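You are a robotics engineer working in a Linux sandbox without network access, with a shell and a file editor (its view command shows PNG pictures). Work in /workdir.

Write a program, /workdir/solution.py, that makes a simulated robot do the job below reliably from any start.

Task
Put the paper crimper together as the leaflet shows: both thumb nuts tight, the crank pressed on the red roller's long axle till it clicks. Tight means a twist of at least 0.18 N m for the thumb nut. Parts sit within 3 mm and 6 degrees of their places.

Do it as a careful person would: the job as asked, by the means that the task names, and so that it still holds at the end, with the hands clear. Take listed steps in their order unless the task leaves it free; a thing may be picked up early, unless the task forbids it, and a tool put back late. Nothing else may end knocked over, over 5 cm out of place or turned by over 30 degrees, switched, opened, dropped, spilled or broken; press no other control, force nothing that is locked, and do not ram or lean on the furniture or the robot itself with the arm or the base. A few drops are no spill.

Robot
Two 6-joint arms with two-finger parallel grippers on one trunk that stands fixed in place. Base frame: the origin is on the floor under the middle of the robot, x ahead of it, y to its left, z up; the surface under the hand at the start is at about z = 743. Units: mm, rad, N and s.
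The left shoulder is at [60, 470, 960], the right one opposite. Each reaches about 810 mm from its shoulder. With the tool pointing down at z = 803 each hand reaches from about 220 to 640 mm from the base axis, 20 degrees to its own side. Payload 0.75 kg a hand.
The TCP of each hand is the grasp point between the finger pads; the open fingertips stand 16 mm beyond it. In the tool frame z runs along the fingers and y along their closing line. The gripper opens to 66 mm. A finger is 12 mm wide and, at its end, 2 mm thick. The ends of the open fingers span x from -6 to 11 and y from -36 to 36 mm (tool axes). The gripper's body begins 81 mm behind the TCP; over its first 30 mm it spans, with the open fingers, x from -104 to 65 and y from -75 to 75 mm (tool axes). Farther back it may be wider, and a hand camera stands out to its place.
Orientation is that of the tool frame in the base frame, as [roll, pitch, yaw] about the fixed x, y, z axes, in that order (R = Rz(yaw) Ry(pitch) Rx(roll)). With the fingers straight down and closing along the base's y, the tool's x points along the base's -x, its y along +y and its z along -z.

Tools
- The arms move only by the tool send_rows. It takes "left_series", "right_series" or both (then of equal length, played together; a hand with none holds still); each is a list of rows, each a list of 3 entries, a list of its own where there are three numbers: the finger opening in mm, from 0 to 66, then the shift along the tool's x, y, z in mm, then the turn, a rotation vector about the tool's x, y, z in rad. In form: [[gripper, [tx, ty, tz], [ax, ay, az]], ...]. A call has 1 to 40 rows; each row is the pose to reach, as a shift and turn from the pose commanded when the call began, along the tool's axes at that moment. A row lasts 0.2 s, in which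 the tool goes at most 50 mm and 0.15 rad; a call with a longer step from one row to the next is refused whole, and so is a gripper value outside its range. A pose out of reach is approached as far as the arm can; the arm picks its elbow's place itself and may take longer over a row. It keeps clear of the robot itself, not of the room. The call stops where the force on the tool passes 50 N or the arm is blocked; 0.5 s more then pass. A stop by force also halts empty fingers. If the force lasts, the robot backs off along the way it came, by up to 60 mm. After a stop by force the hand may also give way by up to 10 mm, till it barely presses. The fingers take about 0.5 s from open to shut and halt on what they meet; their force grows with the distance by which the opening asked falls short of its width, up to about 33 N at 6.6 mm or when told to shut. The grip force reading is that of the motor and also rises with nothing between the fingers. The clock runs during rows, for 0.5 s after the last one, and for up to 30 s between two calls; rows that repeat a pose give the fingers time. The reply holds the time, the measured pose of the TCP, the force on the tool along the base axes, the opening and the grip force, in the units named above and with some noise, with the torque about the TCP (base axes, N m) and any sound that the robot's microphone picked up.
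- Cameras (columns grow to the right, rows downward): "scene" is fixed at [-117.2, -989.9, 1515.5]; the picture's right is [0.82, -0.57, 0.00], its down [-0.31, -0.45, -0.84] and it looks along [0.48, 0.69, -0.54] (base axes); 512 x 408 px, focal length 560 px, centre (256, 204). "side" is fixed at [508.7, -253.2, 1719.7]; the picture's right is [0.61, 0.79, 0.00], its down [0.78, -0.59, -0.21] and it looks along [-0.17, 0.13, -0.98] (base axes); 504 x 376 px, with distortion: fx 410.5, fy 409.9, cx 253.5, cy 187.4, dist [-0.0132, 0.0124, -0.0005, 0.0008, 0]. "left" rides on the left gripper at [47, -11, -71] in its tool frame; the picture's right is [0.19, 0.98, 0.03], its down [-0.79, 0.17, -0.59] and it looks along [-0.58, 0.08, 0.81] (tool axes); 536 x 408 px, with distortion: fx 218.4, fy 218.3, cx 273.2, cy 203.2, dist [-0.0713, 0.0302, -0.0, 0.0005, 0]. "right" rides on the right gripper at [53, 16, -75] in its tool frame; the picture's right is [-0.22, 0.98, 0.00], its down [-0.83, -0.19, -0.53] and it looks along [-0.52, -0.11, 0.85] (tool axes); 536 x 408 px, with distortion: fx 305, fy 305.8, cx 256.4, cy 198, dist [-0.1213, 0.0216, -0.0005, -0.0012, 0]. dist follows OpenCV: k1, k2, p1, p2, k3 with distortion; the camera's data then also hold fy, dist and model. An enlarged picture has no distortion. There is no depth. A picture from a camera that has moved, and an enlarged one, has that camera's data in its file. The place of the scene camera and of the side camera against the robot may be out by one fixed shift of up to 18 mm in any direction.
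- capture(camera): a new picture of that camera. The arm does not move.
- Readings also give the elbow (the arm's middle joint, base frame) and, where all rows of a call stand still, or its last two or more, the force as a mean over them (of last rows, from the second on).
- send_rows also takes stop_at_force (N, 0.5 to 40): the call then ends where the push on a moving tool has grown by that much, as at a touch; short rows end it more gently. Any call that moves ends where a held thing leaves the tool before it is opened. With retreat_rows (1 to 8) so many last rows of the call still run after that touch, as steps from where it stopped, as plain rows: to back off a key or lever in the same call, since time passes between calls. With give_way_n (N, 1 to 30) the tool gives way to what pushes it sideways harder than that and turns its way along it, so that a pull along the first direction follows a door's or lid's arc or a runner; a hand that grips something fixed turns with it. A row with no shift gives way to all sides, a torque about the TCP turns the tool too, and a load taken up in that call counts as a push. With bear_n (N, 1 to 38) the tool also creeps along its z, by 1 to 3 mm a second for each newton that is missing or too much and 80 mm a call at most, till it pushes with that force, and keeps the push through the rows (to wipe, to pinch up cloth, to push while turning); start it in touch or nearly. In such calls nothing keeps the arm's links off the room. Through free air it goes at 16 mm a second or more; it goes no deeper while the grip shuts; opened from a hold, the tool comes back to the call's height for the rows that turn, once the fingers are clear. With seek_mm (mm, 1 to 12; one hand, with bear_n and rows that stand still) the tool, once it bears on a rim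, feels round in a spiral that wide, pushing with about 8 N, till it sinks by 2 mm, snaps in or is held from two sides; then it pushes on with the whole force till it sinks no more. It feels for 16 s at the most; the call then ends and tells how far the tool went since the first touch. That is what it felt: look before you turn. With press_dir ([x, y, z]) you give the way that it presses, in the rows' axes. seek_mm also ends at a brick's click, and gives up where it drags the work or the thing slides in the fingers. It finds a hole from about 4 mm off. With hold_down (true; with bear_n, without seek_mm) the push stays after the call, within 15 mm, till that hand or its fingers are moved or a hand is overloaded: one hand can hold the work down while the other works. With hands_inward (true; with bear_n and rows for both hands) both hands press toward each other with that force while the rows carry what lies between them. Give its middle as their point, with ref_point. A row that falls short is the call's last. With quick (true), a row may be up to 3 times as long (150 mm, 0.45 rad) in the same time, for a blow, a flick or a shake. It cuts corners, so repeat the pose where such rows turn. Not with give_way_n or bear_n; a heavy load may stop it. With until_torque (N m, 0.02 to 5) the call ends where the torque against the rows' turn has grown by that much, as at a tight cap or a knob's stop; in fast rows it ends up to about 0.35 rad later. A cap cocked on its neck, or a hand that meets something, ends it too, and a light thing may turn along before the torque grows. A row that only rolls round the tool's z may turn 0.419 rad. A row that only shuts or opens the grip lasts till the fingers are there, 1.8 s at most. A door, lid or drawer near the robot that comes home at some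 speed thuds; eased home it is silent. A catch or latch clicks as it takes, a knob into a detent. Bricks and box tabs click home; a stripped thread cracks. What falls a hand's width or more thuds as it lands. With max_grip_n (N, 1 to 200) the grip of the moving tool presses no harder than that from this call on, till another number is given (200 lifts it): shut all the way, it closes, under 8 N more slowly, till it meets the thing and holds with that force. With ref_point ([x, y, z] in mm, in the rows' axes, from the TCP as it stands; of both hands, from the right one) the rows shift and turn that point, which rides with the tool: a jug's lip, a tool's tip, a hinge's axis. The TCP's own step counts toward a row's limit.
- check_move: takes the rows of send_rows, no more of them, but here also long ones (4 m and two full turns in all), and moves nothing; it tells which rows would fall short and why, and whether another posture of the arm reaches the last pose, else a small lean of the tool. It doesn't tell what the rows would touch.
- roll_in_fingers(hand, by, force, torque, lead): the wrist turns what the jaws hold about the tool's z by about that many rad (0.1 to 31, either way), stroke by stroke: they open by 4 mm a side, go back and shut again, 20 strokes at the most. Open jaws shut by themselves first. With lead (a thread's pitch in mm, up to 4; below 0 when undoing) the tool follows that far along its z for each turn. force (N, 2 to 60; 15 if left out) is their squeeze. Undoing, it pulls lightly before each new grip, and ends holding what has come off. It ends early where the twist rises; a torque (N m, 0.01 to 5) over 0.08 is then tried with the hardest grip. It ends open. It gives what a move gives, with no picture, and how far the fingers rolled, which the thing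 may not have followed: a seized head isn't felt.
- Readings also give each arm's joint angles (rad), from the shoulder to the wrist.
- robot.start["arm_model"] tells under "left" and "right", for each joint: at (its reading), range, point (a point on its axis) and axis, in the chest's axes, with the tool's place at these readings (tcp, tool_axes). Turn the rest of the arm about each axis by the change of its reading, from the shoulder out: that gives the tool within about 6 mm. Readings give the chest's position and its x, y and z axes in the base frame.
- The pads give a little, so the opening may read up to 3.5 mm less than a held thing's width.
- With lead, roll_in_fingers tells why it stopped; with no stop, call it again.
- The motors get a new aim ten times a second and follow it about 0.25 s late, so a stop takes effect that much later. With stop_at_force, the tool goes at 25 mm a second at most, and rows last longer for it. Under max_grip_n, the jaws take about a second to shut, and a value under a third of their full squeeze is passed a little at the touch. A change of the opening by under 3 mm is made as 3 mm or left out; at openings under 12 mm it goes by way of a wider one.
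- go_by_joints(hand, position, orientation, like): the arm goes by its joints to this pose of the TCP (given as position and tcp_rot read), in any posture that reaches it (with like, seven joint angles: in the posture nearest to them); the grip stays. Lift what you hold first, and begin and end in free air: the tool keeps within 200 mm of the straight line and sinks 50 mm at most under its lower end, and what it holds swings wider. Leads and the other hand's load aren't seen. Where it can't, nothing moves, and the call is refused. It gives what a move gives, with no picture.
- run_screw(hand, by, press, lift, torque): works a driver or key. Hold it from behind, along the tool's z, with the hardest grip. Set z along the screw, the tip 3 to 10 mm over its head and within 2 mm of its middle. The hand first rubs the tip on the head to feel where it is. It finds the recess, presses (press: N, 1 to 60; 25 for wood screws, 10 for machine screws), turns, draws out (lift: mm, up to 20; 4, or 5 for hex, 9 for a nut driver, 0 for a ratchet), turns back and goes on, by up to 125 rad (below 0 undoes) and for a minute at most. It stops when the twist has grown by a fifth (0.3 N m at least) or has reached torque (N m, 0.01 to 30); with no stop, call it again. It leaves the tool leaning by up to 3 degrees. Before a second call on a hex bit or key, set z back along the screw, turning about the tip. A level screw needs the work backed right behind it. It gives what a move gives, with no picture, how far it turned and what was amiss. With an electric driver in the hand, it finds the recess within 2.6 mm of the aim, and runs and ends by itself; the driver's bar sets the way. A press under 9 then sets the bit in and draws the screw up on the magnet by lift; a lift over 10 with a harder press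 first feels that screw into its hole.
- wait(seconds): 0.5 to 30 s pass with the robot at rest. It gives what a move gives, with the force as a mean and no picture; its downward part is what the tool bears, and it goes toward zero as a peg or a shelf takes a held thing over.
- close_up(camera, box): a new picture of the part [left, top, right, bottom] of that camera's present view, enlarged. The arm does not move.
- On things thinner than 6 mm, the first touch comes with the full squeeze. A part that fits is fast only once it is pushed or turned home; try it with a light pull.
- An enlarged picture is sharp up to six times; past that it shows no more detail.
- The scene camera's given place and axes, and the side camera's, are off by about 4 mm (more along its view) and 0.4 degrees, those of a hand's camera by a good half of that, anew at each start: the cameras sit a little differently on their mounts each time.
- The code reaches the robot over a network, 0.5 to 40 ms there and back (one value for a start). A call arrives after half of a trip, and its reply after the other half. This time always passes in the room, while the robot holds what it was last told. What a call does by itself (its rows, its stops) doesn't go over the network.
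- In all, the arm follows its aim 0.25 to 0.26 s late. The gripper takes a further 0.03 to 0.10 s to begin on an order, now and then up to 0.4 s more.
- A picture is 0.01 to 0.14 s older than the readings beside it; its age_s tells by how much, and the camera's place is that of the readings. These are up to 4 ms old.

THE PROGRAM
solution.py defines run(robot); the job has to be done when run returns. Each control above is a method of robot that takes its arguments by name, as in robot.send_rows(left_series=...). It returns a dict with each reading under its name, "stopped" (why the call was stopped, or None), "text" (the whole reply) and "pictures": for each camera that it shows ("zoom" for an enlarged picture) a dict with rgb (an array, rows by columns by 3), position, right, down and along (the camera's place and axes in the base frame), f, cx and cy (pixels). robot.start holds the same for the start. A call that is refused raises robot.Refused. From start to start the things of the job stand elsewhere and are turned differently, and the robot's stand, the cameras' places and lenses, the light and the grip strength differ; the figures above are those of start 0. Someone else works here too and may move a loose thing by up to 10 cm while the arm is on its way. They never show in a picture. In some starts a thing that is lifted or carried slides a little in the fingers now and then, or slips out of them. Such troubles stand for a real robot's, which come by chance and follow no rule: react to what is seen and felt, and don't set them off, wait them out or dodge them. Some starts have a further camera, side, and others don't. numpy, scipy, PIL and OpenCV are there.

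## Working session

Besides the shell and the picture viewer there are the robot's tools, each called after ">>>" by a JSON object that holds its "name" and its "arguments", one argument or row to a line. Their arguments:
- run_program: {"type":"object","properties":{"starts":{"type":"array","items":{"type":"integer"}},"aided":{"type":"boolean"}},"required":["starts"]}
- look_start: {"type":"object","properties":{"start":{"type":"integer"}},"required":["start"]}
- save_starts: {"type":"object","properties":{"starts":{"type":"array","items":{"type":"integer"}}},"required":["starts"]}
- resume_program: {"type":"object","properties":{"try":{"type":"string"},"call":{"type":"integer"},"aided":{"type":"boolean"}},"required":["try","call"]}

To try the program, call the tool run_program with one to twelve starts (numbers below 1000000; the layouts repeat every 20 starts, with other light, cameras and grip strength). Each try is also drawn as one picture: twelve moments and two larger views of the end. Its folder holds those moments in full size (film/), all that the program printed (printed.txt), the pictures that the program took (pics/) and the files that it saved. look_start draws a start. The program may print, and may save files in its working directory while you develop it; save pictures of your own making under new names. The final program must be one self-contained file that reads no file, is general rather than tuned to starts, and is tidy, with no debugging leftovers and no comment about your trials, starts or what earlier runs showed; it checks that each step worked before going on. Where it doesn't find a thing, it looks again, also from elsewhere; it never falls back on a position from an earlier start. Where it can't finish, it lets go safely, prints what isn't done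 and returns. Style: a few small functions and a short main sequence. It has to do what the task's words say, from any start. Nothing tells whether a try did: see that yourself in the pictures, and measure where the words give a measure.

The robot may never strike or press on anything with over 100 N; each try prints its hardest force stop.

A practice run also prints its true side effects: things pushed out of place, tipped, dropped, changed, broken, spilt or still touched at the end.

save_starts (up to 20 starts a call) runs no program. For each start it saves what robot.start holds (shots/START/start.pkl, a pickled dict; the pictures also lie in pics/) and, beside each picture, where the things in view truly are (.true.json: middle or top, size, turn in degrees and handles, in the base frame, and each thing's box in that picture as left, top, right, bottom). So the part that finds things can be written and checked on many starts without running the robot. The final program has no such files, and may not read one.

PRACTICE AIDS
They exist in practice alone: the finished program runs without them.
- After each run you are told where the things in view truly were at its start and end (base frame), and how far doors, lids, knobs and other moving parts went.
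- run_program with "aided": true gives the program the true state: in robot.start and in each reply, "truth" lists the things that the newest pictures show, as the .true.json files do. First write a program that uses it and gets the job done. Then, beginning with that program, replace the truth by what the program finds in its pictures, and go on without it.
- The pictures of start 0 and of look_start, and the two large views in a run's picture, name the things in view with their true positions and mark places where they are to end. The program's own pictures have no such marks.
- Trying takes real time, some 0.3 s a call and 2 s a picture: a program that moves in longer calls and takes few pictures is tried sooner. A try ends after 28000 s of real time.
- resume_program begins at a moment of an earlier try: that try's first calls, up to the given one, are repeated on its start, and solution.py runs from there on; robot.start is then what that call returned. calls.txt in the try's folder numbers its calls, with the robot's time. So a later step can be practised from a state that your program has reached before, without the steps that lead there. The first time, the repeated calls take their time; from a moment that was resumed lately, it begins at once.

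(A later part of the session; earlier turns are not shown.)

```bash
. /workdir/env.sh; cd /workdir; wc src/*; cat src/j_skills.py src/z_main.py
```

```text
   78   254  1882 src/a_geometry.py
  167  1081  8226 src/b_shapes.py
  164  1196  9081 src/c_vision.py
   63   297  2353 src/d_filter.py
  211  1337 11128 src/e_arm.py
  137  1047  7819 src/f_parts.py
  182  1270 10717 src/g_bench.py
  151  1099  8336 src/h_moving.py
  178  1404 10465 src/i_planning.py
  378  2098 16966 src/j_skills.py
   22    83   803 src/z_main.py
 1731 11166 87776 total
# ------------------------------------------------------------------------------------------------------ skills


def watch(bench, arm, *parts):
    """Measures parts afresh from where the hand is."""
    for part in parts:
        expect(bench.track(arm, part) is not False, f"the {part.name} isn't where it was")


def confirm(bench, part):
    """Tells whether a part is about where it is believed to be, and makes sure of which way up and round it lies."""
    loose, examined = part.bearer is bench.board, False
    for _ in range(4):
        arm = bench.arm_for(part.pose()[:3, 3])
        if look_at(bench, part, arm) and (examined or len(part.kind.faces) == 1 or not loose):
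            if part not in (bench.frame, bench.red) or bench.orient(arm, part):
                return True
        elif loose:
            found = bench.examine(arm, part, bench.heart(part))
            examined = found.met > 0.5
            if examined:
                bench.adopt(arm, part, found)
    return False


def locate(bench, part):
    """Finds a part: where it was, else near there, else anywhere on the board or the frame."""
    missed_at = []
    while not (part.found and confirm(bench, part)):
        expect(len(missed_at) < 4, f"the {part.name} can't be made out")
        missed_at.append(bench.heart(part))
        part.found = False
        search(bench, [part], missed_at[:1] * 2, heights=(6, 123, 72, 18), spurned=missed_at[1:])


def tool_for(arm, part, goal):
    return goal @ inv(part.pose()) @ arm.pose()


def seize(bench, part, move):
    """Grips a part; the fingers centre and square it. On a loose one they come down as steeply as their plane allows."""
    arm, loose, axes = move.arm, part.bearer is bench.board, (part.pose() @ move.grasp)[:3, :3].T
    up = unit(Z - axes[1, 2] * axes[1]) if loose else -axes[2]
    arm.opening = min(move.width + 2 * JAW_ROOM, OPEN)
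    travel(bench, arm, part.pose() @ move.grasp @ shift(-1.3 * HOVER * Z))
    watch(bench, arm, part)
    arm.opening = move.width + (JAW_ROOM if loose else SEAT_ROOM)
    arm.glide(part.pose() @ move.grasp @ shift(-30 * Z), 0.25)
    watch(bench, arm, part)
    tool = part.pose() @ move.grasp
    tips, = fingertips(tool, [arm.opening])
    floor = min(bench.board.pose()[2, 3], carry(bench.sized(part.pose()), part.shape.corners)[:, 2].min())
    tool = shift(max(0, floor + 1.2 - tips[:, 2].min()) * Z) @ tool
    for back in (15, 5):
        arm.glide(shift(back * up) @ tool, 0.25)
    arm.settle(tool, 2.0, 1.0)
    if (arm.pose() - tool)[2, 3] > 3:
        bench.board.snags = np.vstack([bench.board.snags, tips])
        raise Mishap(f"the fingers don't get round the {part.name}")
    arm.grip(0)
    expect(abs(arm.width + 1 - move.width) < (9 if move.rough else 4), f"the fingers missed the {part.name}")
    part.pass_to(arm, axial_doubt(move.grasp[:3, 1], 0.7, 3, 0.015, 0.08))
    if not move.rough:
        bench.belief.learn(lambda: gap(part.pose() @ move.grasp, arm.pose())[1::2] / (0.3, 0.015, 0.01))


def release(arm, by):
    """Opens the fingers by so much and draws them back."""
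    pose = arm.pose()
    arm.grip(min(arm.width + by + 1, OPEN))
    for back, pace in ((3, 0.1), (16, 0.2), (HOVER + 15, 0.4)):
        arm.glide(pose @ shift(-back * Z), pace, free=back > 10)
    arm.haven = None


def set_down(bench, arm, part, place):
    travel(bench, arm, tool_for(arm, part, shift(HOVER * Z) @ place))
    bench.track(arm, part)
    for height in (12, 3, -1):
        arm.glide(tool_for(arm, part, shift(height * Z) @ place), free=height > 5)
    bench.lay(part)
    release(arm, JAW_ROOM)


def slide_frame(bench, path):
    """Draws the frame along as much of the path as one grip allows. It is too heavy to lift; the hand only eases it."""
    def suits(option):
        side, k = option
        return all(room(bench.arms[side], poses[0] @ tools[k] @ shift(-back * Z), widths[k] + more, scene) > 0
                   for back, more in ((0, 4), (0, JAW_ROOM), (20, JAW_ROOM)))
    frame, (tools, widths, tolls) = bench.frame, grasps(bench, bench.frame)
    poses, scene = np.array([frame.pose(), *path]), bench.bodies(*bench.arms) + bench.board.walls()
    efforts = np.array([effort(arm, poses[:, None] @ tools, HOVER * Z) for arm in bench.arms])
    able = np.cumprod(efforts < 8, axis=1)
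    costs = np.where(able[:, 1], np.where(able, efforts, 0).max(1) - able.sum(1) + tolls, np.inf)
    side, k = cheapest(np.moveaxis(np.indices(costs.shape), 0, -1), costs, suits, "grip on the frame")
    arm, last = bench.arms[side], able[side, :, k].sum() - 1
    seize(bench, frame, SimpleNamespace(arm=arm, grasp=tools[k], width=widths[k], rough=False))
    arm.haven, unloaded, square = None, arm.lead, arm.width
    for pose in [*poses[:last], *[poses[last]] * 3]:
        arm.glide(tool_for(arm, frame, shift(2.5 * Z) @ pose), 0.4)
        if norm(gap(frame.pose(), pose)[:3]) > 45 or not -4 < arm.width - square < 2.5:
            break
    arm.lead = unloaded
    arm.press(0 * Z)
    bench.lay(frame)
    release(arm, JAW_ROOM)


def arrange(bench, parts):
    """Slides the frame to where the hands can fit these parts, if it doesn't stand so."""
    for _ in range(7):
        path = frame_path(bench, parts)
        if not path:
            break
        slide_frame(bench, path)
        locate(bench, bench.frame)
        search(bench, [], [path[0][:3, 3]], least_views=1)


def stand_by(bench, arm, part, goal, tools):
    """Brings the free hand's camera to watch the held part go in; gives the arm that has the best view."""
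    with suppress(Mishap):
        gaze(bench, bench.other(arm), carry(bench.sized(goal), part.shape.dots[::8]), 210, 1.0, part, busy=tools)
        return bench.other(arm)
    return arm


def insert(bench, arm, part, seat):
    """Lines the held part up with its seat and feeds it in. Where it catches, it is drawn back and lined up anew."""
    frame, way, entry, grasp = bench.frame, np.array(part.kind.way), bench.scale() * part.kind.entry, part.offset
    last = entry - 3 if part is bench.crank else -2.0

    def tool_at(height):
        return tool_for(arm, part, frame.pose() @ shift(height * way) @ seat)

    def short():
        return max(way @ ((inv(frame.pose()) @ part.pose() - seat) @ (x, 0, 0, 1))[:3] for x in part.kind.ends)

    def look_again():
        part.loosen(axial_doubt(grasp[1, :3], 1, 0.1, 0.05, 0.005))
        frame.loosen(level_doubt(frame.pose(), 0.7, 0, 0.01, 0))
        bench.track(eye, frame)
        bench.track(eye, part)
        expect(norm(gap(arm.pose() @ grasp, part.pose())[3:]) < 0.35, f"the {part.name} has tipped in the fingers")

    def feed(height):
        while height > last:
            height = max(min(height, short()) - (4.5 if height > entry - 8 else 10), last)
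            arm.glide(tool_at(height), 0.1, free=height > entry + 2)
            if part is not bench.crank and (entry - 16 < height < entry - 4 or height == last):
                look_again()
            if short() > height + 7:
                return False
        return True
    travel(bench, arm, tool_at(entry + HOVER))
    watch(bench, arm, part, frame)
    eye = stand_by(bench, arm, part, frame.pose() @ shift(entry * way) @ seat, [tool_at(entry + h) for h in (0, -entry, HOVER)])
    watch(bench, eye, frame)
    for height in (entry + 26, entry + 14):
        arm.glide(tool_at(height), 0.15)
    bench.track(eye, part)
    if part is bench.crank:
        park(bench, bench.other(arm))
        hold_down(bench, bench.other(arm), tool_at(-10))
    watch(bench, arm, frame, part)
    for attempt in range(5):
        arm.glide(tool_at(entry + 9), 0.15, free=not attempt)
        if attempt:
            look_again()
        arm.settle(tool_at(entry + 5), 1.0, 3.0, frame.pose()[:3, :3] @ way)
        if feed(short()) or part is bench.crank:
            return
    raise Mishap(f"the {part.name} doesn't go in")


def hold_down(bench, arm, other_tool):
    """Presses the closed fingertips on the bridge, clear of where the other hand is to go."""
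    top = (bench.sized(bench.frame.pose()) @ HOLD_DOWN)[:3]
    tools = np.array([tool @ shift(-FINGERTIP[0] * Z) for x, y in itertools.product(np.linspace(-0.9, 0.9, 7), repeat=2)
                      for tool in turned(shift(top) @ swing(Z, np.array([x, y, 1])) @ turn(np.pi * Y), Z, 8)])
    apart = norm((tools @ shift(-130 * Z) - other_tool @ shift(-130 * Z))[:, :3, 3], axis=1)
    scene = bench.other(arm).bodies(other_tool, OPEN) + bench.board.walls()
    tool = cheapest(tools, effort(arm, tools, HOVER * Z) + (np.maximum(230 - apart, 0) / 30) ** 2,
                    lambda tool: room(arm, tool, 0, scene) >= FAR, "way to hold the frame")
    against = inv(bench.frame.pose()) @ tool
    arm.opening = 0
    travel(bench, arm, shift(HOVER * Z) @ tool, alone=False)
    bench.track(arm, bench.frame)
    for height in (10, -2):
        arm.glide(shift(height * Z) @ bench.frame.pose() @ against, free=height > 0)
    brace(bench, arm, FIRST_PUSH)


def brace(bench, arm, push):
    """Lets the hand that holds the frame down lean against a push on the axle; gives the axle's direction."""
    axle = bench.frame.pose()[:3, 0]
    arm.press(min(push - 5, 14) * axle - 30 * Z)
    bench.frame.loosen(level_doubt(bench.frame.pose(), push / 5, 0, push / 500, 0))
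    return axle


def press_on(bench, arm, seat):
    """Feels the crank onto the axle and presses it on."""
    bench.sounds.clear()
    axle = brace(bench, bench.other(arm), FIRST_PUSH)
    arm.send([arm.aim] * 2, bear_n=FIRST_PUSH, seek_mm=4, press_dir=(-axle @ arm.pose()[:3, :3]).tolist())
    bench.track(arm, bench.frame)
    if not bench.clicked():
        watch(bench, arm, bench.crank)
        off = gap(bench.frame.pose() @ seat, bench.crank.pose())
        expect(off[0] < 9 and norm(off[1:3]) < 6 and norm(off[4:]) < 0.22, "the crank has missed the axle")


def push_home(bench, arm):
    """Pushes on the crank's hub with the closed fingertips, ever harder, till it clicks."""
    frame, axle = bench.frame, brace(bench, bench.other(arm), FIRST_PUSH)
    arm.grip(0)
    bench.track(arm, frame)
    tips, = fingertips(arm.pose(), [0])
    tool = shift(carry(bench.sized(frame.pose()), HUB_END) - min(tips, key=axle.dot)) @ arm.pose()
    arm.haven = shift(25 * axle + 25 * Z) @ tool
    for pose in (arm.haven, shift(12 * axle) @ tool, shift(4 * axle) @ tool):
        arm.glide(pose)
    arm.glide(tool, free=False)
    for push in (12, 16, 20, 24, 28, 33, 38, 38):
        if not bench.clicked():
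            arm.press(-push * brace(bench, bench.other(arm), push))
    withdraw(bench, arm)


def sits(bench, part, sunk=(0,)):
    """Tells by looking whether a part that was let go in the frame is in its seat; a nut may have sunk from there."""
    frame, let_go = bench.frame, inv(bench.frame.pose()) @ part.pose()
    arm = bench.arm_for(part.pose()[:3, 3])
    seats = np.vstack([shift(-bench.scale() * depth * Z) @ free_seats(bench, part) for depth in sunk])
    seat = min(seats, key=lambda seat: norm(gap(seat, let_go) / TOLERANCE))
    for look in range(4):
        part.assume(frame, frame.pose() @ (seat if look < 2 or part is bench.crank else let_go), doubt(2, 0.04))
        seen = look_at(bench, part, arm)
        bench.track(arm, frame)
        if part is bench.crank:  # It swings down under its own weight.
            seat = seats[np.argmax(bench.rate(arm, part, frame.pose() @ seats))]
            part.assume(frame, frame.pose() @ seat, axial_doubt(X, 2, 2, 0.15, 0.04))
            seen = bench.track(arm, part)
            seat = seat @ turn(gap(frame.pose() @ seat, part.pose())[3] * X)
        if seen and norm(gap(frame.pose() @ seat, part.pose()) / TOLERANCE) < 1:
            part.assume(frame, frame.pose() @ seat, doubt(0.4, 0.005))
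            return part is not bench.crank or bench.clicked()
    return False


def carry_out(bench, part, move):
    """Takes a part up and puts it in its seat, or at a place where it can be gripped anew."""
    arm, kind = move.arm, part.kind
    lift = HOVER * Z if part.bearer is bench.board else bench.frame.pose()[:3, :3] @ kind.way * (kind.entry + 20)
    seize(bench, part, move)
    arm.glide(shift(lift) @ arm.pose(), 0.4)
    if move.seat is None:
        return set_down(bench, arm, part, move.place)
    insert(bench, arm, part, move.seat)
    if kind is CRANK:
        press_on(bench, arm, move.seat)
    part.pass_to(bench.frame, doubt(2, 0.04))
    release(arm, SEAT_ROOM)
    if kind is CRANK:
        if not bench.clicked():
            push_home(bench, arm)
        withdraw(bench, bench.other(arm))
    park(bench, *bench.arms)


def install(bench, parts):
    """Brings the first of these parts to its seat."""
    part = parts[0]
    for _ in range(6):
        if part.found and part.bearer is bench.frame and sits(bench, part, np.linspace(0, THREAD * (part.kind is NUT), 3)):
            return
        arrange(bench, parts)
        locate(bench, part)
        try:
            move = plan(bench, part)
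        except Mishap:
            part.setbacks += 1
            search(bench, [], least_views=8)
            raise
        carry_out(bench, part, move)
    raise Mishap(f"the {part.name} isn't in its seat")


def wring(arm):
    """Turns on in small steps, bearing down so that the frame stays; tells whether the nut is tight."""
    arm.press(-12 * Z)
    last = most = 0
    for step in range(20):
        if arm.aim[5] > 2.85 or most > 0.31 or step > 8 and most < 0.1:
            break
        arm.roll(0.06)
        last, most = arm.twist, max(most, (last + arm.twist) / 2)
    arm.press(0 * Z)
    return most > 0.25


def tighten(bench, nut):
    """Runs a nut down its stud, stroke by stroke, till two grips in a row find it tight."""
    def tool_at(height):
        tool = shift(nut.pose()[:3, 3] + (13 + height) * Z) @ turn(np.pi * Y)
        return tool @ turn((-stroke - arm.angles(tool)[5]) * Z)
    arm, stroke, tight = bench.arm_for(nut.pose()[:3, 3]), 2.4, 0
    stroke = stroke if np.isfinite(arm.strain(tool_at(HOVER))) else 2.0
    arm.opening = 26 + JAW_ROOM
    travel(bench, arm, tool_at(HOVER))
    watch(bench, arm, bench.frame, nut)
    for height in (20, 8, 3):
        arm.glide(tool_at(height))
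    for _ in range(16):
        arm.settle(tool_at(0), 1.3, 1.8)
        arm.grip(0)
        expect(abs(arm.width - 25 * bench.scale()) < 4, f"the fingers missed the {nut.name}")
        tight = tight + 1 if (tight or arm.roll(2 * stroke, 0.15, until_torque=0.1)) and wring(arm) else 0
        arm.grip(26 + JAW_ROOM)
        bench.frame.loosen(level_doubt(bench.frame.pose(), 1, 0, 0.05 if tight else 0.01, 0))
        nut.loosen(level_doubt(nut.pose(), 0, 1, 0, 0))
        if tight == 2:
            break
        arm.roll(-stroke - arm.aim[5])
        watch(bench, arm, nut)
    release(arm, 0)
    park(bench, arm)
    expect(tight and sits(bench, nut, [THREAD]), f"the {nut.name} isn't tight on the bridge")


def withdraw(bench, arm):
    """Takes a hand out of its work; it keeps only a loose part that it still holds."""
    arm.anchor(arm.q)
    for part in bench.held_by(arm):
        arm.grip(0)
        if part is bench.frame or arm.width < 4:
            bench.lay(part)
            part.found = part is bench.frame
    if not bench.held_by(arm):
        arm.grip(min(arm.width + SEAT_ROOM, OPEN) if arm.width > 4 else 0)
    if arm.haven is not None:
        arm.glide(arm.haven, 0.4, free=False)


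def put_aside(bench, arm, part):
    """Sets a held part down where that is easiest. One that has tipped in the fingers tips back on the board."""
    places, scene = free_places(bench, part), bench.bodies(part, *bench.arms) + bench.board.walls()
    tips = np.linspace(-1.2, 1.2, 13)
    grips = np.array([tool_for(arm, part, np.eye(4)) @ shift(10 * Z) @ turn(tip * Y) @ shift(-10 * Z) for tip in tips])
    tools = places[:, None] @ grips
    costs = effort(arm, tools, HOVER * Z) + np.minimum(footing(bench, part, places, grips, [arm.width] * len(tips)), 20)
    tool = cheapest(tools, costs + 10 * abs(tips), lambda tool: room(arm, tool, OPEN, scene) > 3, "place to set it down")
    set_down(bench, arm, part, tool @ inv(arm.pose()) @ part.pose())


def recover(bench):
    """Frees both hands after a mishap, and sets down what they hold."""
    for arm in sorted(bench.arms, key=lambda arm: not bench.held_by(arm)):
        withdraw(bench, arm)
    park(bench, *bench.arms)
    locate(bench, bench.frame)
    for arm in bench.arms:
        for part in bench.held_by(arm):
            put_aside(bench, arm, part)


def persist(bench, step, *arguments, tries=6):
    """Does a step, beginning it anew after a mishap."""
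    for left in range(tries)[::-1]:
        try:
            if left < tries - 1:
                recover(bench)
            return step(bench, *arguments)
        except (Mishap, bench.robot.Refused) as trouble:
            print(f"Trouble: {trouble}")
            expect(left, trouble)
def fit_next(bench, parts):
    """Fits the first of these parts. A nut is tightened, and then the other one is gone over once more."""
    install(bench, parts)
    for nut in bench.nuts[::-1]:
        if parts[0].kind is NUT and nut.bearer is bench.frame:
            tighten(bench, nut)


def run(robot):
    bench = Bench(robot)
    to_do = [bench.red, bench.yellow, *bench.blocks, bench.bridge, *bench.nuts, bench.crank]
    try:
        persist(bench, survey, tries=2)
        while to_do:
            persist(bench, fit_next, to_do)
            to_do.pop(0)
    except Mishap:
        print("Not fitted: " + ", ".join(part.name for part in to_do))
        with suppress(Mishap, robot.Refused):
            recover(bench)
    with suppress(Mishap, robot.Refused):
        park(bench, *bench.arms)
```

```bash
. /workdir/env.sh; cd /workdir; cat src/i_planning.py src/h_moving.py
```

```text
# ---------------------------------------------------------------------------------------------------- planning

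JAW_ROOM, SEAT_ROOM, HOVER = 14.0, 6.0, 45.0
REGRASP = 6.0
TOLERANCE = (4, 4, 4, 0.1, 0.1, 0.1)
YAW_STEPS, STRIDE = 24, 5
HOLD_DOWN, HUB_END = np.array([-35, 0, BRIDGE_TOP, 1]), np.array([99, 0, RED_Z])
FIRST_PUSH = 12.0


def grasps(bench, part):
    """Tool poses against the part, with the widths that they grip and their tolls."""
    kind, found = part.kind, []
    for (point, axis, width, toll), angle, flip in itertools.product(kind.holds, around(36), around(2)):
        tool = shift(bench.scale() * np.array(point)) @ swing(Y, axis) @ turn(angle * Y) @ turn(flip * Z)
        if min(tool[:3, 2] @ face for face in kind.faces) < -0.6:
            found.append((tool @ shift(-2.5, 0, kind.depth - FINGERTIP[0]), bench.scale() * width, toll))
    return [np.array(column) for column in zip(*found)]


def free_seats(bench, part):
    """The part's seats in the frame. Twins have theirs on opposite sides, and either may take either."""
    twins = bench.twins(part)
    taken = [twin.offset[0, 3] for twin in twins if twin.bearer is bench.frame]
    seats = [side @ placed(seat, bench.scale() * seat[:3, 3]) for side in turned(np.eye(4), Z, 1 + len(twins)) for seat in part.kind.seats]
    return np.array([seat for seat in seats if all(x * seat[0, 3] < 0 for x in taken)])


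def free_places(bench, part):
    """Poses in which the part can be set down on the board, within easy reach of either arm or of both."""
    anchors = [(300, y, 0) for y in (-110, 0, 110)] + [(x, side * y, 0) for x, y in ((320, 330), (470, 220)) for side in (-1, 1)]
    free, found = np.minimum(bench.free_room(part), bench.board.inside - 12), []
    points = GRID[::STRIDE, ::STRIDE][free[::STRIDE, ::STRIDE] > 25]
    expect(len(points), "there is no room on the board")
    for yaw, face in itertools.product(around(12), part.kind.faces):
        pose = turn(yaw * Z) @ face_up(face)
        rooms = lookup(free, points[:, None] + carry(pose, part.shape.dots[::10])).min(1)
        costs = norm(points[:, None] - anchors, axis=2) + 50 * np.maximum(25 - rooms, 0)[:, None]
        found += [bench.resting(part, placed(pose, point)) for point in points[np.unique(costs.argmin(0))]]
    return np.array(found)


def effort(arm, tools, lifts):
    """How awkward it is to work at these tool poses, coming in against lifts. The arm pushes poorly round its waist."""
    hover = tools.copy()
    hover[..., :3, 3] += lifts
    sideways = (unit(np.cross(Z, tools[..., :3, 3] - arm.shoulder)) * unit(lifts)).sum(-1)
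    return 0.6 * arm.strain(tools) + 0.2 * (arm.strain(hover) + arm.strain(tools @ shift(-HOVER * Z))) + (sideways / 0.25) ** 2


def fingertips(tools, widths):
    """The four corners of the fingertips, for each tool pose with its opening."""
    corners = [[(x, side * width / 2, FINGERTIP[0], 1) for x in FINGERTIP[1] for side in (-1, 1)] for width in widths]
    return (corners @ np.swapaxes(tools, -1, -2))[..., :3]


def footing(bench, part, poses, tools, widths):
    """The cost of where the open fingertips come down: not into the board, and rather not on anything unknown."""
    tips = fingertips(poses[:, None] @ tools, np.add(widths, JAW_ROOM))
    board = bench.board.pose()[2, 3]
    lowest = min(board, carry(bench.sized(part.pose()), part.shape.corners)[:, 2].min())
    unknown = (lookup(bench.free_room(part), tips) < 4) & (tips[..., 2] < board + 10)
    snagged = (norm(tips[..., None, :] - bench.board.snags, axis=-1) < 5).sum((-1, -2))
    height = (tips[..., 2] - np.where(lookup(bench.board.inside, tips) > 0, board, lowest)).min(-1)
    return np.where(height < -2, np.inf, np.maximum(1 - height, 0) ** 2 + 2 * unknown.any(-1) + 4 * snagged)


def crowding(arm, tool, width, lift, scene):
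    """The cost of the room that is left round a hand which comes in against lift and leaves backward."""
    least = FAR
    for there in [shift(d * unit(lift)) @ tool for d in (0, 10, 5, 20, 40)] + [tool @ shift(-d * Z) for d in (10, 25, HOVER)]:
        least = min(least, room(arm, there, width, scene))
        if least < 0:
            return np.inf
    return (max(0, 8 - least) / 4) ** 2


def easiest_chain(costs, count):
    """The links (pose, grip) by which a part gets from the first pose to a seat; the poses from count on are seats."""
    value = np.where(np.arange(len(costs)) < count, np.inf, 0)
    for _ in range(5):
        holding = (costs + value[:, None]).min(0)
        value[1:count] = (costs[1:count] + holding).min(1) + REGRASP
    expect(np.isfinite(costs[0] + holding).any(), "no hand can take the part to its seat")
    links, at = [], 0
    while at < count:
        grip = (costs[at] + holding).argmin()
        links += [(at, grip), ((costs[:, grip] + value).argmin(), grip)]
        at = links[-1][0]
    return links


def plan(bench, part):
    """The first move on the part's easiest way to its seat: straight there, or to a place where it can be gripped anew."""
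    tools, widths, tolls = grasps(bench, part)
    rests, seats, frame = np.array([part.pose(), *free_places(bench, part)]), free_seats(bench, part), bench.frame.pose()
    poses, count = np.vstack([rests, frame @ seats]), len(rests)
    lifts = np.array([HOVER * Z] * count + [frame[:3, :3] @ part.kind.way * (part.kind.entry + HOVER)] * len(seats))
    extras = tolls + np.vstack([footing(bench, part, rests, tools, widths), [np.where(tolls < ROUGH, 0, np.inf)] * len(seats)])
    costs = np.hstack([effort(arm, poses[:, None] @ tools, lifts[:, None]) + extras for arm in bench.arms])
    scene, checked = bench.bodies(part, *bench.arms) + bench.board.walls(), np.zeros(costs.shape, bool)
    hands = np.tile((poses[:, None] @ tools @ (7, 31, 53, 1))[..., :3], (1, 2, 1))
    while True:
        links = easiest_chain(costs, count)
        for at, grip in [link for link in links if not checked[link]][:1]:
            (side, k), alike = divmod(grip, len(tools)), abs(hands - hands[at, grip]).max(-1) < 0.01
            width = widths[k] + JAW_ROOM * (at < count if at else part.bearer is bench.board)
            costs[alike] += crowding(bench.arms[side], poses[at] @ tools[k], width, lifts[at], scene)
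            checked |= alike
            break
        else:
            goal, (side, k) = links[1][0], divmod(links[1][1], len(tools))
            return SimpleNamespace(arm=bench.arms[side], grasp=tools[k], width=widths[k], rough=tolls[k] >= ROUGH,
                                   place=poses[goal], seat=seats[goal - count] if goal >= count else None)


def fitting_cost(bench, frames, part):
    """How awkward it is to fit a part, for each of these poses of the frame."""
    kind, costs = part.kind, []
    seat = bench.scale() * kind.seats[0][:3, 3] * ((-1, -1, 1) if part in (bench.blocks[1], bench.nuts[1]) else 1)
    leaning = [shift(seat) @ swing(Z, np.array([x, y, 1])) @ turn(np.pi * Y) @ shift(-10 * Z) for x, y in itertools.product(*kind.leans)]
    tools = frames[:, None] @ np.array([tool for T in leaning for tool in turned(T, Z, 2)])
    for arm in bench.arms:
        cost = effort(arm, tools, (frames[:, None, :3, :3] @ kind.way) * (kind.entry + HOVER)).min(1)
        if kind not in (BLOCK, NUT) and norm((part.pose()[:3, 3] - arm.shoulder)[:2]) > 600:
            cost += REGRASP * (1 + 3 * part.setbacks) * (arm is not bench.arm_for(part.pose()[:3, 3]))
        if kind is CRANK:
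            stretch = norm((frames @ HOLD_DOWN)[:, :2] - bench.other(arm).shoulder[:2], axis=1) - 600
            overhang = -lookup(bench.board.inside, (frames @ (140, 0, 0, 1))[:, :3])
            cost += (np.maximum(stretch, 0) / 40) ** 2 + (np.maximum(overhang, 0) / 25) ** 2
        costs.append(cost)
    return np.minimum(*costs)


def blocking_cost(bench, frames, part):
    """How much the frame would be in the way of the hand that fetches a part; toward far things a hand has to lean."""
    place = part.pose()[:3, 3]
    inward = (bench.arm_for(place).shoulder - place) * (1, 1, 0)
    lean = np.clip(norm(inward) - 560, 0, 130)
    hand = inv(frames) @ np.r_[place + 0.6 * lean * unit(inward), 1]
    apart = np.hypot(np.maximum(abs(hand[:, 0]) - UPRIGHT_X, 0), hand[:, 1])
    return (np.maximum(70 + 30 * part.setbacks + 0.55 * lean - apart, 0) / 20) ** 2 * (part.bearer is bench.board)


def frame_tolls(bench):
    """The toll on passing through each pose (row, column, yaw) of a coarse grid, by how near the frame comes to things."""
    free, tolls = np.uint8(np.minimum(bench.free_room(bench.frame, overhang=25), 255)), []
    offsets = CELL * np.moveaxis(np.mgrid[-40:41, -40:41, 0:1], 0, -1)[:, :, 0] / bench.scale()
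    for yaw in around(YAW_STEPS // 2, np.pi):
        foot = np.uint8((abs(carry(turn(-yaw * Z), offsets)) <= FRAME.shape.corners.max(0)).all(-1))
        rooms = cv2.erode(free, foot)[::STRIDE, ::STRIDE].astype(float)
        tolls.append((np.maximum(18 - rooms, 0) / 18) ** 2 + 6 * (rooms == 0))
    return np.stack(tolls * 2, -1)


def frame_path(bench, parts):
    """Poses by which to slide the frame to where the first of these parts can be fitted, and the others if may be."""
    def costs(frames):
        each = [fitting_cost(bench, frames, part) + blocking_cost(bench, frames, part) for part in parts]
        return np.minimum(each[0], 50) + sum(np.minimum(cost, 12) for cost in each[1:])

    def pose(cell):
        return bench.board.pose() @ shift(GRID[STRIDE * cell[0], STRIDE * cell[1]]) @ turn(around(YAW_STEPS)[cell[2]] * Z)
    now, tolls = bench.frame.pose(), frame_tolls(bench)
    ends = np.full(tolls.shape, 1000.0)
    firm = tolls < 0.5
    ends[firm] = costs(np.reshape([pose(cell) for cell in np.argwhere(firm)], (-1, 4, 4))) + 10 * tolls[firm]
    steps = np.moveaxis(np.mgrid[-1:2, -1:2, -1:2], 0, -1)
    lengths, value = norm(steps * (0.08, 0.08, 0.15), axis=-1), ends
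    for _ in range(50):
        value = np.minimum(ends, tolls + ndimage.grey_erosion(value, structure=-lengths, mode="wrap") + 0.01)
    cell = np.r_[cells(now[:3, 3])[::-1] / STRIDE, heading(now[:3, 0]) / around(YAW_STEPS)[1]]
    cell, path = tuple(cell.round().astype(int) % value.shape), []
    while value[cell] < ends[cell]:
        neighbours = (cell + steps.reshape(-1, 3)) % value.shape
        cell = tuple(neighbours[(value[tuple(neighbours.T)] + lengths.ravel()).argmin()])
        path.append(pose(cell))
    return path if ends[cell] + 4 < costs(now[None])[0] else []
# ------------------------------------------------------------------------------------------- moving and looking


def room(arm, tool, width, scene, load=()):
    """The room round an arm at that tool pose, and round its load (shapes with their poses against the tool)."""
    bodies = arm.bodies(tool, width) + [(shape, tool @ pose) for shape, pose in load]
    return min(clearance(body, scene) for body in bodies)


def route(bench, arm, goal):
    """The least room on the way to goal, and the joint angles to go by: raised as far as it takes to pass clear."""
    held = bench.held_by(arm)
    load = [(part.shape, inv(arm.pose()) @ bench.sized(part.pose())) for part in held]
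    scene = bench.bodies(arm, *held) + bench.board.walls() + [(TABLE, bench.board.pose())]
    width, best = max(arm.width, arm.opening), (-np.inf, None)
    for rises in sorted(itertools.product((0, 0.1, 0.22, 0.4), repeat=2), key=sum):
        stops = [q + rise * np.array([0, -1, 0, 0, 0.7, 0]) for q, rise in zip((arm.q, goal), rises)]
        stops = [np.minimum(q, (9, 9, 9, 9, max(end[4], 1.6), 9)) for q, end in zip(stops, (arm.q, goal))]
        path = [q for a, b in zip([arm.q] + stops, stops + [goal]) for q in arm.rows_between(a, b, 0.5)]
        tools, least = [arm.pose(q) for q in [arm.q] + path], FAR
        for tool in tools:
            from_ends = min(norm(gap(tool, end) * (1, 1, 1, 100, 100, 100)) for end in (tools[0], tools[-1]))
            least = min(least, room(arm, tool, width, scene, load) + max(0, 12 - 0.3 * from_ends))
            if least <= best[0] + 1:
                break
        else:
            best = least, [q for q, rise in zip(stops, rises) if rise] + [goal]
        if best[0] > 17:
            break
    return best


def travel(bench, arm, pose, alone=True):
    """Takes the hand through free air to a pose, its haven for the work that follows; as a rule with the other arm parked."""
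    if alone:
        park(bench, bench.other(arm))
    arm.haven = None
    arm.move(*route(bench, arm, arm.angles(pose))[1], pace=0.7 if bench.held_by(arm) else 1)
    arm.haven = pose


def park(bench, *arms):
    """Takes arms home, the one with the clearer way first."""
    away = [arm for arm in arms if norm(arm.q - arm.home) > 0.1]
    for arm in sorted(away, key=lambda arm: len(away) > 1 and -route(bench, arm, arm.home)[0]):
        arm.haven = None
        arm.move(*route(bench, arm, arm.home)[1])
        arm.anchor(arm.home)


def viewpoints(arm, target, distance):
    """Lines of sight to a target, as poses, and for each the tool poses that look along it past the fingertips."""
    eye = arm.mount[:3, 3]
    lens = inv(placed(swing(Z, unit(np.array([-28, -eye[1], 100]))), eye))
    sights = np.array([shift(target) @ turn(side * Z) @ turn((np.pi - slant) * Y) @ shift(-(distance + more) * Z)
                       for more in (0, 70, 160, 300) for slant in (0.1, 0.35, 0.6, 0.85, 1.1) for side in around(12)])
    return sights, sights[:, None] @ np.array(turned(np.eye(4), Z, 12)) @ lens


def gaze(bench, arm, points, distance, slant, *but, busy=()):
    """Brings a camera to where it sees the points well, about at that slant, in another way than it looked lately.

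    The other arm is parked, unless busy lists tool poses at which it is to work meanwhile.
    """
    other, offsets = bench.other(arm), points - points.mean(0)
    sights, tools = viewpoints(arm, points.mean(0), distance)
    things = bench.bodies(*bench.arms, *but) + bench.board.walls() + [(other.hand(other.width), tool) for tool in busy[:1]]
    costs = 5 * np.array([behind(things, eye, points).mean() for eye in sights[:, :3, 3]])
    costs += 4 * (np.arccos(-sights[:, 2, 2]) - slant) ** 2 + norm(sights[:, :3, 3] - points.mean(0), axis=1) / 120
    costs += 1.5 * ((sights[:, :3, 2] @ offsets.T) ** 2).sum(1) / (offsets ** 2).sum()
    costs = costs[:, None] + 0.4 * arm.strain(tools)
    for earlier in arm.gazes[-4:]:
        near = np.exp(-(norm(tools[..., :3, 3] - earlier[:3, 3], axis=-1) / (0.5 * distance)) ** 2)
        costs += near * (1.2 + 0.8 * tools[..., :3, 0] @ earlier[:3, 0]) * (0.3 if busy else 1)
    floor = bench.board.pose() @ shift((15 if bench.frame.found else 150) * Z)
    scene = bench.bodies(*bench.arms) + bench.board.walls() + [(TABLE, floor)]
    scene += [body for tool in busy for body in [(ELBOW_ROOM, tool), *other.bodies(tool, OPEN)]]

    def suits(tool):
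        return room(arm, tool, OPEN, scene) >= FAR and (not busy or route(bench, arm, arm.angles(tool))[0] > 17)
    arm.opening = OPEN
    arm.gazes.append(cheapest(tools, costs, suits, "place to look from"))
    travel(bench, arm, arm.gazes[-1], alone=not busy)


def cheapest(options, costs, suits, what):
    for k in zip(*np.unravel_index(np.argsort(costs, None), costs.shape)):
        if np.isfinite(costs[k]) and suits(options[k]):
            return options[k]
    raise Mishap(f"there is no {what}")


def look_at(bench, part, arm=None):
    """Looks at a part from a new side; tells whether it is about where it is believed to be."""
    arm = arm or bench.arm_for(part.pose()[:3, 3])
    points = carry(bench.sized(part.pose()), part.shape.dots[::8])
    gaze(bench, arm, points, 150 + 0.8 * part.shape.radius, 0.5 if part is bench.frame else 0.85, part)
    return bench.track(arm, part)


def scan(bench, arm, parts, heights, keen, spurned):
    """Takes in a camera's whole view: the bare board, and the parts that are missing. Higher up, they lie on the frame."""
    view = arm.zoom(np.array([[-9, -9, 1], [9, 9, 1]]))

    def visible(among):
        found = among & view.holds(view.pixels(seen)) & (unit(arm.camera()[:3, 3] - points)[..., 2] > 0.72)
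        found[found] = ~bench.cover(arm)(seen[found])
        return found
    for height in heights:
        points = carry(bench.board.pose(), GRID + height * Z)
        seen = carry(inv(bench.sized(arm.camera())), points)
        above = View({"rgb": sample(view.rgb, view.pixels(seen)) - 15, "f": 1, "cx": 0, "cy": 0})
        if height == heights[0]:
            bench.board.note(above, visible(True))
        zone = bench.board.inside > (-150 if keen else -50) if height == heights[0] else bench.aloft(None, points)
        zone &= np.all([norm((points - point)[..., :2], axis=-1) > 20 for point in spurned], axis=0)
        tried = set()
        for part in [part for part in parts if not part.found]:
            allowed = ndimage.binary_erosion(visible(zone), iterations=2)
            for cell in spots(above, part.kind.paint, part.kind.patch / CELL, allowed, 3) if allowed.any() else ():
                if not part.found and (part.kind, cell) not in tried:
                    tried.add((part.kind, cell))
                    found = bench.examine(arm, part, points[cell])
                    if found.met > part.kind.proof - 0.06 * keen and found.shown > 0.65 - 0.2 * keen:
                        bench.adopt(arm, part, found)


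def search(bench, parts, first=(), least_views=0, heights=(6,), spurned=()):
    """Looks over the board, beginning at the first points, until these parts are found, but not at the spurned points."""
    lookouts = [(x, side * y) for side in (1, -1) for x, y in ((330, 330), (500, 300), (500, 80), (330, 80))]
    for k, point in enumerate([*first, *lookouts * 3]):
        if k >= least_views and all(part.found for part in parts):
            return
        target = carry(bench.board.pose(), np.r_[point[:2], 0])
        arm = bench.arm_for(target)
        gaze(bench, arm, target + 40 * np.array([X, -X, Y, -Y]), 340, 0.2)
        scan(bench, arm, parts, heights, k >= len(first) + len(lookouts), spurned)
    raise Mishap("not found: " + ", ".join(part.name for part in parts if not part.found))


def survey(bench):
    """Finds all parts, and learns each arm's errors by looking at the frame from several sides."""
    park(bench, *bench.arms)
    calibrated = {arm: bench.calibrate(arm) for arm in bench.arms}
    search(bench, [bench.frame], [(420, -60), (420, -280), (420, 60)])
    for arm in sorted(bench.arms, key=lambda arm: norm(arm.shoulder - bench.frame.pose()[:3, 3])):
        for _ in range(3):
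            look_at(bench, bench.frame, arm)
            calibrated[arm] = calibrated[arm] or bench.calibrate(arm)
    bench.board.bare[:] = False
    search(bench, bench.parts, least_views=8)
```

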